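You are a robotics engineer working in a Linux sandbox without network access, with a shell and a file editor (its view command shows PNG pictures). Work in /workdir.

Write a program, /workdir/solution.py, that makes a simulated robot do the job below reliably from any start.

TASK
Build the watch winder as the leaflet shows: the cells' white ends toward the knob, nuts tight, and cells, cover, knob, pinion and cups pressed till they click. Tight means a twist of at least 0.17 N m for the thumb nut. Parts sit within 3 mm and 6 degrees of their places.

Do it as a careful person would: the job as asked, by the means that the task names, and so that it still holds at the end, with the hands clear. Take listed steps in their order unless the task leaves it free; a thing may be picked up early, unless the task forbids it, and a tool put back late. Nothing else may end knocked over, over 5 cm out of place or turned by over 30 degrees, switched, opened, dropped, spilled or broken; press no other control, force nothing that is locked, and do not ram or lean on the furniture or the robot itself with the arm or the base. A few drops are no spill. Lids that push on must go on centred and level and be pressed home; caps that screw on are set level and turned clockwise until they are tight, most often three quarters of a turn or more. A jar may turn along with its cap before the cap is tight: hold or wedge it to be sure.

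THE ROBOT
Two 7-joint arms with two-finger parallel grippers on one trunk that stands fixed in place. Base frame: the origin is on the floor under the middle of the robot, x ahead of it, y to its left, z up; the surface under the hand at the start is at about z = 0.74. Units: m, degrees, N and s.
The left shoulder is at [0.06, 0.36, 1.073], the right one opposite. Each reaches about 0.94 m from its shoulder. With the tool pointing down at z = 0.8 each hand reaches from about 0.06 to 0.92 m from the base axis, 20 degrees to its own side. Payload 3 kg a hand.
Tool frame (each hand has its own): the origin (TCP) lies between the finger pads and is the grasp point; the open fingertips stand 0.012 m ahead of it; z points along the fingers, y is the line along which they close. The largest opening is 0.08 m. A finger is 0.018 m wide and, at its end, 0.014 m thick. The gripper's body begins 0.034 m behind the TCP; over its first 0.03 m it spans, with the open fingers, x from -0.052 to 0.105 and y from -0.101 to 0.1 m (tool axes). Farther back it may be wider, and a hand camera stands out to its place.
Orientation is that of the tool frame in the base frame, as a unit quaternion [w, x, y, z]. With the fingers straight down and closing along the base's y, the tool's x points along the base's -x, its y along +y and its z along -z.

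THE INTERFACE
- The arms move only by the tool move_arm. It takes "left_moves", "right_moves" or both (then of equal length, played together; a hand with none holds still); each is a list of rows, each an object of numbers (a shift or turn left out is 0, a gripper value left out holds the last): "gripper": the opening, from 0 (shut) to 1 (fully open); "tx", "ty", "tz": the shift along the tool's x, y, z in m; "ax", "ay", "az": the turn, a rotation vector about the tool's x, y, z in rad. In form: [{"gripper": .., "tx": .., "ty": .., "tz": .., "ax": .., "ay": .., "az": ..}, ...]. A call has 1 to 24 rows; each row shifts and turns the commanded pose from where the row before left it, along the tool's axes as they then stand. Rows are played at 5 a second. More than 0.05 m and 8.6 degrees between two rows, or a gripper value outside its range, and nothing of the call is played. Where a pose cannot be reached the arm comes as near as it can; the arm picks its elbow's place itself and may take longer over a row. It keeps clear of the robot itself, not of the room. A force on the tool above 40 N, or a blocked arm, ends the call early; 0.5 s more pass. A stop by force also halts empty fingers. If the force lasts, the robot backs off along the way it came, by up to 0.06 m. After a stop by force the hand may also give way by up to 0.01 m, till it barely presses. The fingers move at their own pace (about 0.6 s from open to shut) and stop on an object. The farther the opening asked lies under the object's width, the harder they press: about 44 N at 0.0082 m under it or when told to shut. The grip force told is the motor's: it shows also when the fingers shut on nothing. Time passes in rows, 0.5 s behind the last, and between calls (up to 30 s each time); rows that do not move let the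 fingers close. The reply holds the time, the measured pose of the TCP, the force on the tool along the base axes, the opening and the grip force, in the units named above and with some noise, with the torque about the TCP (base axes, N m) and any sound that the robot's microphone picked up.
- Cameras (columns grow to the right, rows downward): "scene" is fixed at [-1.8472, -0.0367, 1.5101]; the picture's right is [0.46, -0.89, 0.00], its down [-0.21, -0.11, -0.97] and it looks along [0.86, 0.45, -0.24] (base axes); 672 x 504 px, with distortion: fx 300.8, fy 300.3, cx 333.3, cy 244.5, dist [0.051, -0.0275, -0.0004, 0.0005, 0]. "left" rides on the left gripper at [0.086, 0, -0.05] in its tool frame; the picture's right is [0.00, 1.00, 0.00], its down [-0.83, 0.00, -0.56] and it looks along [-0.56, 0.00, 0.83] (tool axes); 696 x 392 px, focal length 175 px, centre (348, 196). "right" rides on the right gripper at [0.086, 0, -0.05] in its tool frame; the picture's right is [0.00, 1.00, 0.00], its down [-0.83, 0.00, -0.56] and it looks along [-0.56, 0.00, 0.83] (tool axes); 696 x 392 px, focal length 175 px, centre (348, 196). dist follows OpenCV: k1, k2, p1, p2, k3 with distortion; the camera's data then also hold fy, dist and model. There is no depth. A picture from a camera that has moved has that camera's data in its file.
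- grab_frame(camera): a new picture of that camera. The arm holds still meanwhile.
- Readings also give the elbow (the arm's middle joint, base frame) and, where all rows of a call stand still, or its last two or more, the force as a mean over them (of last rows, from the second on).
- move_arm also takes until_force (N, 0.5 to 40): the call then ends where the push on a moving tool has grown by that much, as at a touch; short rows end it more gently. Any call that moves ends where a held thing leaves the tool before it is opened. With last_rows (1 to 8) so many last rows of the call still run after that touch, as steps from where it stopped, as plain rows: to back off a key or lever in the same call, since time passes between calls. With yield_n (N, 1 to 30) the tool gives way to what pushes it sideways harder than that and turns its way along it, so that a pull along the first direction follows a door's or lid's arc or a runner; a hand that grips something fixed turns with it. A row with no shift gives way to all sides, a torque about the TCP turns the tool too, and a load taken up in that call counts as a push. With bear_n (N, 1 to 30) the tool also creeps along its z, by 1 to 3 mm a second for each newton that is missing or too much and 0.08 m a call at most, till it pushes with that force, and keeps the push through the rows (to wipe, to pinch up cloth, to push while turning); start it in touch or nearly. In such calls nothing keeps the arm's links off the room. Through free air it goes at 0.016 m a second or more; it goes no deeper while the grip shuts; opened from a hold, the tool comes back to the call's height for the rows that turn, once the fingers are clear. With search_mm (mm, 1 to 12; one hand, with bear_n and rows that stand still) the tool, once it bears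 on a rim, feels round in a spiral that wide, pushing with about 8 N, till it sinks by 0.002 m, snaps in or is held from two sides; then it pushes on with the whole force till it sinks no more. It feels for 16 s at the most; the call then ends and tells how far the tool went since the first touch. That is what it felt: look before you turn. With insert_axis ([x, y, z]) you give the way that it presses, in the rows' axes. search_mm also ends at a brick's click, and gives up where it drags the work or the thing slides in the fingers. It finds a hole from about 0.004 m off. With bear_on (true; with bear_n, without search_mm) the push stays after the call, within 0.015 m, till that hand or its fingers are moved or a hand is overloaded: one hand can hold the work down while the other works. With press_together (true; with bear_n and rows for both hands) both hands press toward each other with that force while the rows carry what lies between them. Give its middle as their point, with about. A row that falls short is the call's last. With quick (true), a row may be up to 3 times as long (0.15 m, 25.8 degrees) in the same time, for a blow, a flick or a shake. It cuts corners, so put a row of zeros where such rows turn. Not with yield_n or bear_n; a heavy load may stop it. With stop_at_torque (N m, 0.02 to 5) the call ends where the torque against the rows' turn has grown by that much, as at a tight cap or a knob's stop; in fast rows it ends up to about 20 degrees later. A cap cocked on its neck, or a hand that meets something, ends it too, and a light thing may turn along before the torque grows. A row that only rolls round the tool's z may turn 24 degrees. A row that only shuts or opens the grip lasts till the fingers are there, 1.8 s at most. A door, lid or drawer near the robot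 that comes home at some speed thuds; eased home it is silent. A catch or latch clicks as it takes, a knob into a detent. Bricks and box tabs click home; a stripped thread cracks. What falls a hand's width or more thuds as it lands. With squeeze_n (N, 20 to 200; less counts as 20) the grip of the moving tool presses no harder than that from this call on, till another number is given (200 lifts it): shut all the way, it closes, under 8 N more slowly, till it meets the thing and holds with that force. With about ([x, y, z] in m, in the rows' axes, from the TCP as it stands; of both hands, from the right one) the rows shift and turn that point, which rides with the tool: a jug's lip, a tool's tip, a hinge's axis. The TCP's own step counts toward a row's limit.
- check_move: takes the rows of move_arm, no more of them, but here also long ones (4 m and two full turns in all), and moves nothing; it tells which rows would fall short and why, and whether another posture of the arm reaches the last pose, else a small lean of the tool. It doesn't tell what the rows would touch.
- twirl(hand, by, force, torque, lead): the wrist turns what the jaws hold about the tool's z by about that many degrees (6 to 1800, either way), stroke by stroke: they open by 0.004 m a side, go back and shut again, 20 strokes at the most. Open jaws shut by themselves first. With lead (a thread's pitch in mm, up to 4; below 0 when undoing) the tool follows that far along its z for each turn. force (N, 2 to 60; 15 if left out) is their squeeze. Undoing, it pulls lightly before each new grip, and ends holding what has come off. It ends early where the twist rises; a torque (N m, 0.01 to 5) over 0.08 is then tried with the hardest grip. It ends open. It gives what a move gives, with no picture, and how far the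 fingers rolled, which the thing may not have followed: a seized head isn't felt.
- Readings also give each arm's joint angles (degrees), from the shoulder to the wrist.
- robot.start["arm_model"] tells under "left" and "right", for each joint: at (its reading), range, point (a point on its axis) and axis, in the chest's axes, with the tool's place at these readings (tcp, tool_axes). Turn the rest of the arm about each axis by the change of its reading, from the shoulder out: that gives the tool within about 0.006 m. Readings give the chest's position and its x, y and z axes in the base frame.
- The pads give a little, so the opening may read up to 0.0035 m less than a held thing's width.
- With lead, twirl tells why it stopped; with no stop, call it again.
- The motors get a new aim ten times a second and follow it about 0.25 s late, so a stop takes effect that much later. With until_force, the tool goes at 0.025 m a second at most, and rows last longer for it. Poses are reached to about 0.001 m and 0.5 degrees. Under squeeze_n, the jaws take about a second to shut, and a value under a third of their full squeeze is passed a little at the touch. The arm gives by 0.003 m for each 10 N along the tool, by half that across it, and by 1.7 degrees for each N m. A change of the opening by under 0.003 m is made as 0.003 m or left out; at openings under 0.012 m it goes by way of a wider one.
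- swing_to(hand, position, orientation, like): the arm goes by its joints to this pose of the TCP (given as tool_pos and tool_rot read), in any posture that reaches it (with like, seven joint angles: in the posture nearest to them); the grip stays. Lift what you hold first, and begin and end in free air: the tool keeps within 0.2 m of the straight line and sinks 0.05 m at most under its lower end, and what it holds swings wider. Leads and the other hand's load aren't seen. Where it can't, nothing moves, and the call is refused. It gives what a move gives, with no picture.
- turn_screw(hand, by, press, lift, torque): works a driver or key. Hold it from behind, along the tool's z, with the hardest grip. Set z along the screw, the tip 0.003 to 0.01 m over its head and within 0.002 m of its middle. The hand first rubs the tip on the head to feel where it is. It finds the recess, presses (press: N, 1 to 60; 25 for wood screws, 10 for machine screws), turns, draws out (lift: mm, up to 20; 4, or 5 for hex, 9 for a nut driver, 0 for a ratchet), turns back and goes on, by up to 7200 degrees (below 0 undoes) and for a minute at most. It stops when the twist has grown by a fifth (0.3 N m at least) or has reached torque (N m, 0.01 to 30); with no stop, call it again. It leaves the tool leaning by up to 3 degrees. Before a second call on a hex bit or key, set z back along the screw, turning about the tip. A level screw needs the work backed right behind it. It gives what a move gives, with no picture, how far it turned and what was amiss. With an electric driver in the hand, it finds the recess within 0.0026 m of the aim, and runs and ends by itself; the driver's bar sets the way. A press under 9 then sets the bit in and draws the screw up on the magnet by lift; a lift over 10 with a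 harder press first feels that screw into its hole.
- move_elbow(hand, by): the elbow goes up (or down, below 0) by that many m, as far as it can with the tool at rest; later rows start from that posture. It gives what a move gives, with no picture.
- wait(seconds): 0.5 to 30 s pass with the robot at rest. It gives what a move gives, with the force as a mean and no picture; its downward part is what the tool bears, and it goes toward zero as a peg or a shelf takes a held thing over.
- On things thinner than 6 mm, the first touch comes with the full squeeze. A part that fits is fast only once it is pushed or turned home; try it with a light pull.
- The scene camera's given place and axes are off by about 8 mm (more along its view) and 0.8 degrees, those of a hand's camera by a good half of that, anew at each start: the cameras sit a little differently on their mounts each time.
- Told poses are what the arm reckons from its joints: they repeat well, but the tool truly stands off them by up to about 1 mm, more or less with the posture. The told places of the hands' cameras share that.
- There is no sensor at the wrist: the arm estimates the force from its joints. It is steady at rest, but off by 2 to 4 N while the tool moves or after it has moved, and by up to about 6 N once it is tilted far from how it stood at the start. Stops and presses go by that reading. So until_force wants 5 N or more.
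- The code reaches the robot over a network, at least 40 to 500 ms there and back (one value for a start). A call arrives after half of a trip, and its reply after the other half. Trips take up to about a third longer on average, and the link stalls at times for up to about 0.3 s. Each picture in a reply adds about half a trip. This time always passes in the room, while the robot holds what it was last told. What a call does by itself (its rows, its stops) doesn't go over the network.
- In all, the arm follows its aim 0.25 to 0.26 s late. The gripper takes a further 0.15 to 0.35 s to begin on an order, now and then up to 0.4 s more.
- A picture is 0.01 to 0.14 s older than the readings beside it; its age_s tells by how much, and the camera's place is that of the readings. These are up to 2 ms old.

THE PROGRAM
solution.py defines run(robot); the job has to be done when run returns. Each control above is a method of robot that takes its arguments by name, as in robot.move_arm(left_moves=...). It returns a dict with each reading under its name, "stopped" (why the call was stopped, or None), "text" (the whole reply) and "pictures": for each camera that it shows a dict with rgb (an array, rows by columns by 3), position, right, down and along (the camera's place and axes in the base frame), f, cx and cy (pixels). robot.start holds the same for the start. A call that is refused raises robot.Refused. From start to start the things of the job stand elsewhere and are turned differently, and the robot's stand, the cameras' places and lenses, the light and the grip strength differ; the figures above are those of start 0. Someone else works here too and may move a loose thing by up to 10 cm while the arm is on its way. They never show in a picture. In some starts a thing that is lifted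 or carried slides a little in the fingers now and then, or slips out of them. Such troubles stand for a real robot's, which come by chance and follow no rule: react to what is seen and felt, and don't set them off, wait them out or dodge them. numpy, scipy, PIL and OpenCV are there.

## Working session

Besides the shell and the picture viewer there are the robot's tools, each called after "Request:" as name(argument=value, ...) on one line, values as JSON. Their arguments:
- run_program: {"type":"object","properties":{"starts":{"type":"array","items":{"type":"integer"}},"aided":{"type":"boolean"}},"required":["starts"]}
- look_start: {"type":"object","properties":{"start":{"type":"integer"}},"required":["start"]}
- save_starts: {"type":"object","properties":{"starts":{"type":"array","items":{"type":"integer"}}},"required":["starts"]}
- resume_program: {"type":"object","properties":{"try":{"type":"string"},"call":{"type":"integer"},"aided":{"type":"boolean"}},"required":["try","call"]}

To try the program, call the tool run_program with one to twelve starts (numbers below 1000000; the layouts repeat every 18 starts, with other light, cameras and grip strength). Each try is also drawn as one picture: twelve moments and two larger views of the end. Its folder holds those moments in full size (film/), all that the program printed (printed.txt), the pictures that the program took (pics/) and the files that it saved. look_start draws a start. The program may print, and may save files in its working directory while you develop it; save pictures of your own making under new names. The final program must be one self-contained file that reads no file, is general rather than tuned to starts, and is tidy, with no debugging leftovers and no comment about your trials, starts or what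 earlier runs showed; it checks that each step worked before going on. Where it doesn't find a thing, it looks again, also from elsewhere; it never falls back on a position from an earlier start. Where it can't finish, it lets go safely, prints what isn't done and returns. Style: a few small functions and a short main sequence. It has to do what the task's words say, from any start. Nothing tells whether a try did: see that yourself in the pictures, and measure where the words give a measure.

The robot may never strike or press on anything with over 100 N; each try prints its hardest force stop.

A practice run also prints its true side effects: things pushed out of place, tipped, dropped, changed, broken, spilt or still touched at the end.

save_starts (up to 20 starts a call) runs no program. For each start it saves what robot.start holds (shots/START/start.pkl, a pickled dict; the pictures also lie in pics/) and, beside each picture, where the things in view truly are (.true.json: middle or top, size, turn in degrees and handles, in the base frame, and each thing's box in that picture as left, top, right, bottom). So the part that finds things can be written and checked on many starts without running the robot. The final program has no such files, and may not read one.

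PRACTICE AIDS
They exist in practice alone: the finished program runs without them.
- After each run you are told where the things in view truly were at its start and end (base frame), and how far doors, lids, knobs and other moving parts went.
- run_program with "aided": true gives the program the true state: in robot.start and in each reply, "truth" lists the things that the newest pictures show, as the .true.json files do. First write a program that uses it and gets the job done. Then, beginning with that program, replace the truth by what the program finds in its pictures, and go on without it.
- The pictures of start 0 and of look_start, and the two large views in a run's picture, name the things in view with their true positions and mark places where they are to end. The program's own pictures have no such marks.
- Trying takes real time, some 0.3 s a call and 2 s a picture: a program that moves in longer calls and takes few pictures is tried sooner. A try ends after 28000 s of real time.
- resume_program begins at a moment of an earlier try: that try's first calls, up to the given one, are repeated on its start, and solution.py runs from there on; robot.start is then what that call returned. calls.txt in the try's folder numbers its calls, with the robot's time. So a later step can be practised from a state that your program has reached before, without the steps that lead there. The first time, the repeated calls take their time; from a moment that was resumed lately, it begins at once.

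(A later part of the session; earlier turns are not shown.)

View /workdir/pics/a.png

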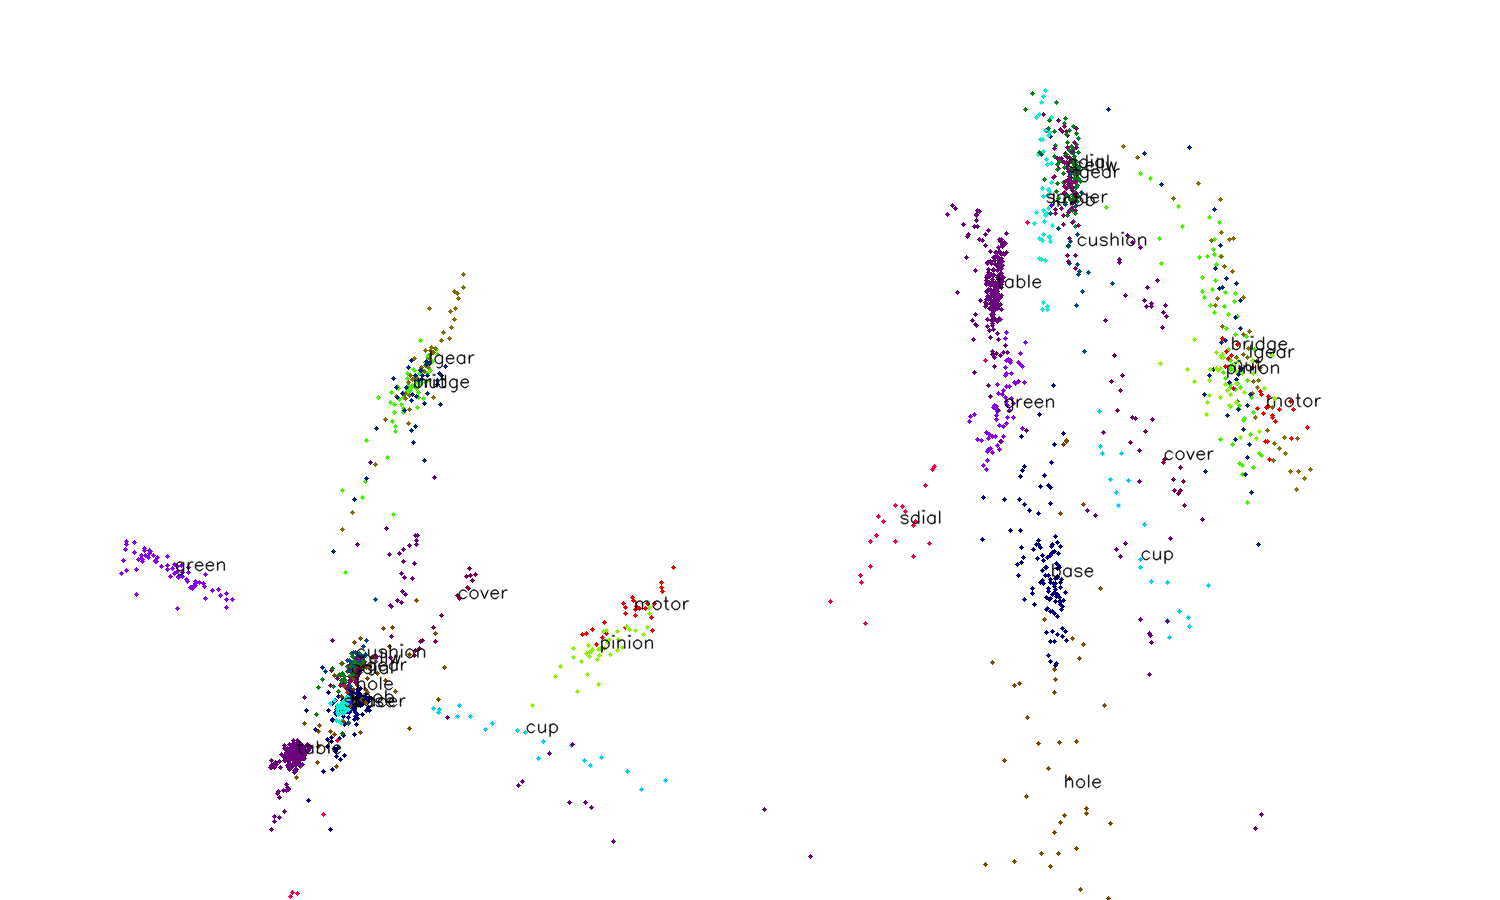

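```bash
cd /workdir && ls src dev && wc -l src/* dev/*.py && cat src/a_geometry.py src/b_parts.py
```

```text
dev:
build.sh
cal1.py
cal16r.npy
cal2.py
col.pkl
col.py
dl.py
efit.py
fd.py
m2.py
maps.py
meas.py
mounts.pkl
r1.py
t1.py
t2.py
t3.py
t4.py
tri.py
x0.py
x1.py
x2.py
xlib.py

src:
a_geometry.py
b_parts.py
c_edges.py
d_arm.py
  101 src/a_geometry.py
   66 src/b_parts.py
  119 src/c_edges.py
   75 src/d_arm.py
   23 dev/cal1.py
   17 dev/cal2.py
   39 dev/col.py
   32 dev/dl.py
   50 dev/efit.py
   40 dev/fd.py
   11 dev/m2.py
   15 dev/maps.py
   54 dev/meas.py
   17 dev/r1.py
   12 dev/t1.py
   39 dev/t2.py
   42 dev/t3.py
   17 dev/t4.py
   21 dev/tri.py
   98 dev/x0.py
   18 dev/x1.py
   21 dev/x2.py
   49 dev/xlib.py
  976 total
"""Builds the watch winder in the order of its leaflet, guided by the hand cameras, force and sound."""
import itertools
from dataclasses import dataclass, field

import cv2
import numpy as np
from scipy.ndimage import distance_transform_edt
from scipy.spatial.transform import Rotation

MM = 0.001
DOWN = np.diag([-1.0, 1.0, -1.0])


class Trouble(Exception):
    """A step did not work."""


# ---------------------------------------------------------------- poses and solids

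def pose(position=(0, 0, 0), yaw=0.0, turn=None):
    """A 4 x 4 pose from a position and a yaw in degrees, or a rotation matrix."""
    result = np.eye(4)
    result[:3, :3] = Rotation.from_euler("z", yaw, degrees=True).as_matrix() if turn is None else turn
    result[:3, 3] = position
    return result


def carry(frame, points):
    return np.asarray(points) @ frame[:3, :3].T + frame[:3, 3]


def yaw_of(frame):
    return np.degrees(np.arctan2(frame[1, 0] - frame[0, 1], frame[0, 0] + frame[1, 1]))


def wrap(angle, period=360):
    return (angle + period / 2) % period - period / 2


def unit(vectors):
    return vectors / np.maximum(np.linalg.norm(vectors, axis=-1, keepdims=True), 1e-12)


class Solid:
    """A convex solid between two rings of corners (mm), with points along its edges.

    `edges` says which of them a camera can make out: l(ow ring), h(igh ring), s(ides).
    """

    def __init__(self, low, high, edges="lhs"):
        low, high = np.array(low, float) * MM, np.array(high, float) * MM
        self.corners = np.vstack([low, high])
        along = np.roll(low, -1, 0) - low
        top = unit(np.cross(along[0], along[1]))
        sides = unit(np.cross(along, high - low))
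        self.normals = np.vstack([sides, -top, top])
        self.offsets = (self.normals * np.vstack([low, low[0], high[0]])).sum(1)
        rows = []
        for i in range(len(low)):
            lines = {"l": (low[i - 1], low[i], -top, True), "h": (high[i - 1], high[i], top, True),
                     "s": (low[i], high[i], sides[i], len(low) < 8)}
            for start, end, face, sharp in (lines[key] for key in edges):
                count = int(np.clip(np.linalg.norm(end - start) / (2 * MM), 1, 60))
                rows += [[*(start + (end - start) * (k + 0.5) / count), *unit(end - start), *sides[i - 1], *face, sharp]
                         for k in range(count)]
        self.edges = np.array(rows).reshape(-1, 13)

    def hides(self, points, eye):
        """Whether the lines from the points to the eye pass through the solid."""
        gap = self.offsets - 0.15 * MM - points @ self.normals.T
        rate = (eye - points) @ self.normals.T
        reach = gap / np.where(abs(rate) < 1e-12, 1e-12, rate)
        enter = np.where(rate < 0, reach, 0).max(1)
        leave = np.where(rate >= 0, reach, 1).min(1)
        return enter < leave


def box(length, width, z0, z1, x=0, y=0, edges="lhs"):
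    ring = [(x + a * length / 2, y + b * width / 2) for a, b in ((1, -1), (1, 1), (-1, 1), (-1, -1))]
    return Solid([(*c, z0) for c in ring], [(*c, z1) for c in ring], edges)


def circle(diameter):
    angles = np.linspace(0, 2 * np.pi, 40 if diameter > 20 else 24, endpoint=False)
    return np.stack([np.cos(angles), np.sin(angles)], 1) * diameter / 2


def disc(diameter, z0, z1, x=0, y=0, edges="lhs"):
    ring = circle(diameter) + (x, y)
    return Solid([(*c, z0) for c in ring], [(*c, z1) for c in ring], edges)


def mark(diameter, z, x=0):
    """The rim of a hole or dial in a top face."""
    return disc(diameter, z - 0.01, z, x, edges="h")


def rod(diameter, x0, x1):
    """A cylinder that lies along x."""
    ring = circle(diameter) + (0, diameter / 2)
    return Solid([(x0, *c) for c in ring], [(x1, *c) for c in ring])


# ---------------------------------------------------------------- the parts

@dataclass(eq=False)
class Kind:
    name: str
    solids: list

    def __post_init__(self):
        self.edges = np.vstack([solid.edges for solid in self.solids])
        self.corners = np.vstack([solid.corners for solid in self.solids])
        self.radius = np.linalg.norm(self.corners[:, :2], axis=1).max()
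        self.height = self.corners[:, 2].max()


@dataclass(eq=False)
class Thing:
    kind: Kind
    pose: np.ndarray

    def hides(self, points, eye):
        inverse = np.linalg.inv(self.pose)
        points, eye = carry(inverse, points), carry(inverse, eye)
        sight = unit(eye - points)
        hidden = np.zeros(len(points), bool)
        if (np.linalg.norm(np.cross(sight, eye), axis=1) < np.linalg.norm(self.kind.corners, axis=1).max()).any():
            for solid in self.kind.solids:
                hidden |= solid.hides(points, eye)
        return hidden


def hand_shape(opening):
    solids = [box(70, 210, -100, -33, edges="")]
    for side in (1, -1):
        inner = opening / MM / 2
        rings = [[(x * wide, side * (inner + reach * (side * y + 1) / 2), z) for x, y in ((1, -1), (1, 1), (-1, 1), (-1, -1))]
                 for wide, reach, z in ((13, 32, -34), (11, 16, 14))]
        solids.append(Solid(*rings, edges=""))
    return Kind("hand", solids)


def mirrored(make):
    return [make(side) for side in (1, -1)]


BASE = Kind("base", [box(223.9, 110, 3.7, 21.7),
                     *mirrored(lambda s: disc(6, 22, 70, 98 * s, 20, "")),
                     *mirrored(lambda s: disc(14, 22, 36, 52 * s, 20, "")),
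                     *mirrored(lambda s: disc(6, 36, 58, 52 * s, 20, "")),
                     *mirrored(lambda s: disc(6, 22, 45, 17.5 * s, 20, "")),
                     *mirrored(lambda s: box(4, 21, 22, 36, 57 * s, -38, "")),
                     box(6, 21, 22, 36, 0, -38, ""), box(110, 21, 22, 24, 0, -38, ""), disc(6, 22, 32, 86, -38, "")])
CELL = Kind("cell", [rod(13.7, -24.5, 12.5), rod(13.7, 12.5, 24.3)])
COVER = Kind("cover", [box(124.8, 28.3, 0, 20.3)])
KNOB = Kind("knob", [disc(24, 0, 12), disc(22, 12, 16, edges="h")])
MOTOR = Kind("motor", [box(20, 24, 0, 23, edges=""), box(20, 24, 23, 25, edges="h"), disc(3, 25, 38, edges="")])
PINION = Kind("pinion", [disc(16.4, 0, 8), disc(12, 8, 14, edges="hs"), mark(3, 14)])
SMALL_GEAR = Kind("small gear", [disc(20, 0, 5), disc(12, 5, 13, edges="hs"), mark(4, 13)])
LARGE_GEAR = Kind("large gear", [disc(48.6, 0, 5), disc(15.3, 5, 23, edges="s"), disc(9.6, 23, 32, edges="hs")])
SPACER = Kind("spacer", [disc(16, 0, 29), mark(7.7, 29)])
BRIDGE = Kind("bridge", [box(215.8, 31.7, 0, 6), box(60.4, 18.4, 5.99, 6, edges="h"),
                         *mirrored(lambda s: mark(7.4, 6, 98 * s)), *mirrored(lambda s: mark(17.7, 6, 52 * s))])
NUT = Kind("thumb nut", [disc(23.8, 4, 13), disc(12, 0, 4, edges=""), mark(6.2, 13)])
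CUP = Kind("cup", [disc(57.8, 2, 27), mark(53, 27)])
WATCH = Kind("watch", [disc(51.7, 0, 23), disc(44, 23, 26, edges=""), disc(38, 26, 37, edges="h"), mark(34.4, 37)])
```

```bash
cd /workdir && cat src/c_edges.py src/d_arm.py
```

```text
# ---------------------------------------------------------------- measuring by edges

class View:
    """A picture of a hand camera, with the hand as it stood."""

    def __init__(self, picture, arm):
        axes = np.stack([picture[key] for key in ("right", "down", "along")], 1)
        self.told = pose(picture["position"], turn=Rotation.from_matrix(axes).as_matrix())
        self.lens = np.array([[picture["f"], 0, picture["cx"] - 0.5], [0, picture["f"], picture["cy"] - 0.5], [0, 0, 1]])
        self.image = picture["rgb"].astype(np.float32)
        self.arm, self.tool = arm, arm.tool
        self.hand = Thing(hand_shape(arm.opening), arm.tool)

    @property
    def camera(self):
        return self.told @ self.arm.mount

    def project(self, points):
        local = carry(np.linalg.inv(self.camera), points) @ self.lens.T
        return local[..., :2] / np.maximum(local[..., 2:], 1e-6)

    def frames(self, pixels, margin=4):
        return ((pixels > margin) & (pixels < np.array(self.image.shape[1::-1]) - 1 - margin)).all(-1)


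def sample(image, pixels):
    pixels = np.clip(pixels, -9, 9999).astype(np.float32)
    return cv2.remap(image, pixels[..., 0], pixels[..., 1], cv2.INTER_LINEAR, borderMode=cv2.BORDER_REPLICATE)


def outline(thing, view, blockers):
    """The edge points of a thing that the view shows, their pixels and the edges' normals there."""
    eye = view.camera[:3, 3]
    edges = thing.kind.edges
    sight = carry(np.linalg.inv(thing.pose), eye) - edges[:, :3]
    first, second = (sight * edges[:, 6:9]).sum(1) > 0, (sight * edges[:, 9:12]).sum(1) > 0
    edges = edges[(first ^ second) | (first & second & (edges[:, 12] > 0))]
    points, along = carry(thing.pose, edges[:, :3]), edges[:, 3:6] @ thing.pose[:3, :3].T
    seen = view.frames(view.project(points))
    for other in {thing, view.hand, *blockers}:
        seen[seen] = ~other.hides(points[seen], eye)
    pixels = view.project(points[seen])
    normals = unit(view.project(points[seen] + along[seen] * 1e-4) - pixels) @ np.array([[0, -1], [1, 0]])
    return points[seen], pixels, normals


def edge_offsets(view, pixels, normals, reach):
    """How far along each normal the picture's nearest strong edge lies, and how clear it is."""
    steps = np.arange(-reach - 1, reach + 1.01, 0.25)
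    lines = pixels[:, None] + normals[:, None] * steps[:, None]
    profile = sum(sample(view.image, lines + side * normals[:, None, ::-1] * (1, -1)) for side in (-0.8, 0, 0.8)) / 3
    slope = cv2.GaussianBlur(np.linalg.norm(profile[:, 6:] - profile[:, :-6], axis=2), (7, 1), 1.5)
    before, here, after, steps = slope[:, :-2], slope[:, 1:-1], slope[:, 2:], steps[4:-4]
    peaks = here * (here >= before) * (here > after)
    best = np.arange(len(pixels)), (peaks * np.exp(-0.5 * (steps / reach) ** 2)).argmax(1)
    shift = (before - after)[best] / np.minimum(2 * (before - 2 * here + after)[best], -1e-6)
    return steps[best[1]] + 0.25 * np.clip(shift, -1, 1), np.clip((peaks[best] - 5) / 20, 0, 1)


def twist(step):
    return pose(step[:3], turn=Rotation.from_rotvec(step[3:]).as_matrix())


def edge_equations(thing, view, blockers, reach):
    """Per edge point: its offset, its clarity and how a twist of the thing or the camera moves it."""
    points, pixels, normals = outline(thing, view, blockers)
    if len(points) == 0:
        return np.zeros((0, 14))
    local = carry(np.linalg.inv(view.camera), points)
    lean = (normals * local[:, :2]).sum(1) / local[:, 2]
    by_camera = np.column_stack([normals, -lean]) * view.lens[0, 0] / local[:, 2:]
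    by_thing = by_camera @ view.camera[:3, :3].T @ thing.pose[:3, :3]
    own = carry(np.linalg.inv(thing.pose), points)
    return np.column_stack([*edge_offsets(view, pixels, normals, reach), by_thing, np.cross(own, by_thing),
                            -by_camera, -np.cross(local, by_camera)])


def refine(things, views, play, blockers=(), reaches=(3, 2, 1.5), mount_play=(0, 0, 0, 0, 0, 0)):
    """Fits the things' poses, and on request the camera's mount, to the edges in the views.

    The plays are the expected errors in mm and degrees. Returns the share of edges that agree.
    """
    scale = np.tile(np.repeat([MM, np.pi / 180], 3), len(things) + 1) * np.concatenate([play] * len(things) + [mount_play])
    moved, agreement = np.zeros(len(scale)), 0.0
    for reach in reaches:
        blocks = [np.vstack([edge_equations(thing, view, blockers, reach) for view in views]) for thing in things]
        offsets, clarity = np.vstack(blocks)[:, :2].T
        if len(offsets) < 10:
            return 0.0
        rows = np.vstack([np.hstack([np.kron(np.eye(len(things))[i], block[:, 2:8]), block[:, 8:]])
                          for i, block in enumerate(blocks)]) * scale
        step = np.zeros(len(scale))
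        for width in reach * np.array([0.6, 0.4, 0.3, 0.25, 0.25, 0.25]):
            weights = clarity / (1 + ((rows @ step - offsets) / width) ** 2)
            step = np.linalg.solve(rows.T @ (rows * weights[:, None]) + np.eye(len(scale)), rows.T @ (weights * offsets) - moved)
        moved += step
        *shifts, mount_shift = (step * scale).reshape(-1, 6)
        for thing, shift in zip(things, shifts):
            thing.pose = thing.pose @ twist(shift)
        views[0].arm.mount = views[0].arm.mount @ twist(mount_shift)
        agreement = np.mean(clarity * (abs(rows @ step - offsets) < 0.8))
    return agreement


def slide(thing, views, spans, blockers=()):
    """Shifts a thing, within the spans along its axes (mm), to where its edges meet the most contrast."""
    grid = np.array(list(itertools.product(*[np.linspace(-s, s, 2 * int(min(s / 0.6, 12)) + 1) for s in spans]))) * MM
    total = np.zeros(len(grid))
    for view in views:
        points, _, normals = outline(thing, view, blockers)
        if len(points):
            pixels = view.project(points + (grid @ thing.pose[:3, :3].T)[:, None])
            across, along = (np.linalg.norm(sample(view.image, pixels + d) - sample(view.image, pixels - d), axis=2)
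                             for d in (normals, normals[:, ::-1] * (1, -1)))
            total += np.tanh((across - along) / 30).sum(1)
    if total.any():
        thing.pose = thing.pose @ pose(grid[total.argmax()])


# ---------------------------------------------------------------- the arms

def hand_pose(position, yaw, lean=(0, 0, 0)):
    """The tool pointing down at a yaw, then leaned by a rotation vector in degrees."""
    return pose(position, turn=Rotation.from_rotvec(lean, degrees=True).as_matrix() @ pose(yaw=yaw)[:3, :3] @ DOWN)


def lean_of(tool):
    axis = np.cross([0, 0, -1], tool[:3, 2])
    return unit(axis) * np.degrees(np.arctan2(np.linalg.norm(axis), -tool[2, 2]))


def raised(frame, height):
    return pose((0, 0, height)) @ frame


class Arm:
    """An arm with its gripper and its camera."""

    def __init__(self, robot, name, side):
        self.robot, self.name, self.side = robot, name, side
        self.shoulder = np.array([0.06, 0.36 * side, 1.073])
        self.mount = np.eye(4)
        self.read(robot.start)

    def read(self, reply):
        w, x, y, z = reply[f"{self.name}_tool_rot"]
        self.tool = pose(reply[f"{self.name}_tool_pos"], turn=Rotation.from_quat([x, y, z, w]).as_matrix())
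        self.opening, self.squeeze = reply[f"{self.name}_grip_width"], reply[f"{self.name}_grasp_force"]
        self.force = np.array(reply[f"{self.name}_contact_force"])
        self.text, self.stopped = reply.get("text", ""), reply.get("stopped")

    def azimuth(self, point):
        return np.degrees(np.arctan2(point[1] - self.shoulder[1], point[0] - self.shoulder[0]))

    def wrist_turn(self, tool):
        """How far the last joint stands from the middle of its range."""
        return wrap(yaw_of(tool[:3, :3] @ DOWN) - self.azimuth(tool[:3, 3]) + 45 * self.side)

    def path(self, target, step, turn=8.0):
        """Poses on the straight way to the target, turning the way that the wrist allows."""
        ends = np.array([[*end[:3, 3], self.wrist_turn(end) + self.azimuth(end[:3, 3]) - 45 * self.side, *lean_of(end)]
                         for end in (self.tool, target)])
        change = ends[1] - ends[0]
        count = int(max(np.linalg.norm(change[:3]) / step, np.linalg.norm(change[3:]) / turn)) + 1
        return [hand_pose(state[:3], state[3], state[4:]) for state in np.linspace(*ends, count + 1)]

    def play(self, rows, **options):
        self.read(self.robot.move_arm(**{f"{self.name}_moves": rows}, **options))
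        return not self.stopped

    def move(self, target, step=0.04, opening=None, **options):
        """Goes straight to the target; tells whether nothing stopped the arm."""
        poses, rows = self.path(target, step), []
        for before, after in zip(poses, poses[1:]):
            shift = np.linalg.inv(before) @ after
            values = [*shift[:3, 3], *Rotation.from_matrix(shift[:3, :3]).as_rotvec()]
            rows.append(dict(zip(("tx", "ty", "tz", "ax", "ay", "az"), map(float, values))))
        if opening is not None:
            rows[0]["gripper"] = min(opening / 0.08, 1.0)
        return all(self.play(rows[first:first + 24], **options) for first in range(0, len(rows), 24))

    def settle(self, target, within=0.3 * MM):
        """Goes to the target and corrects what the joints leave over."""
        for _ in range(6):
            if not self.move(target) or np.linalg.norm((self.tool - target)[:2, 3]) < within:
                break

    def grip(self, opening, force=200):
        self.play([{"gripper": min(opening / 0.08, 1.0)}], squeeze_n=force)

    def look(self):
        return View(self.robot.grab_frame(camera=self.name)["pictures"][self.name], self)
```

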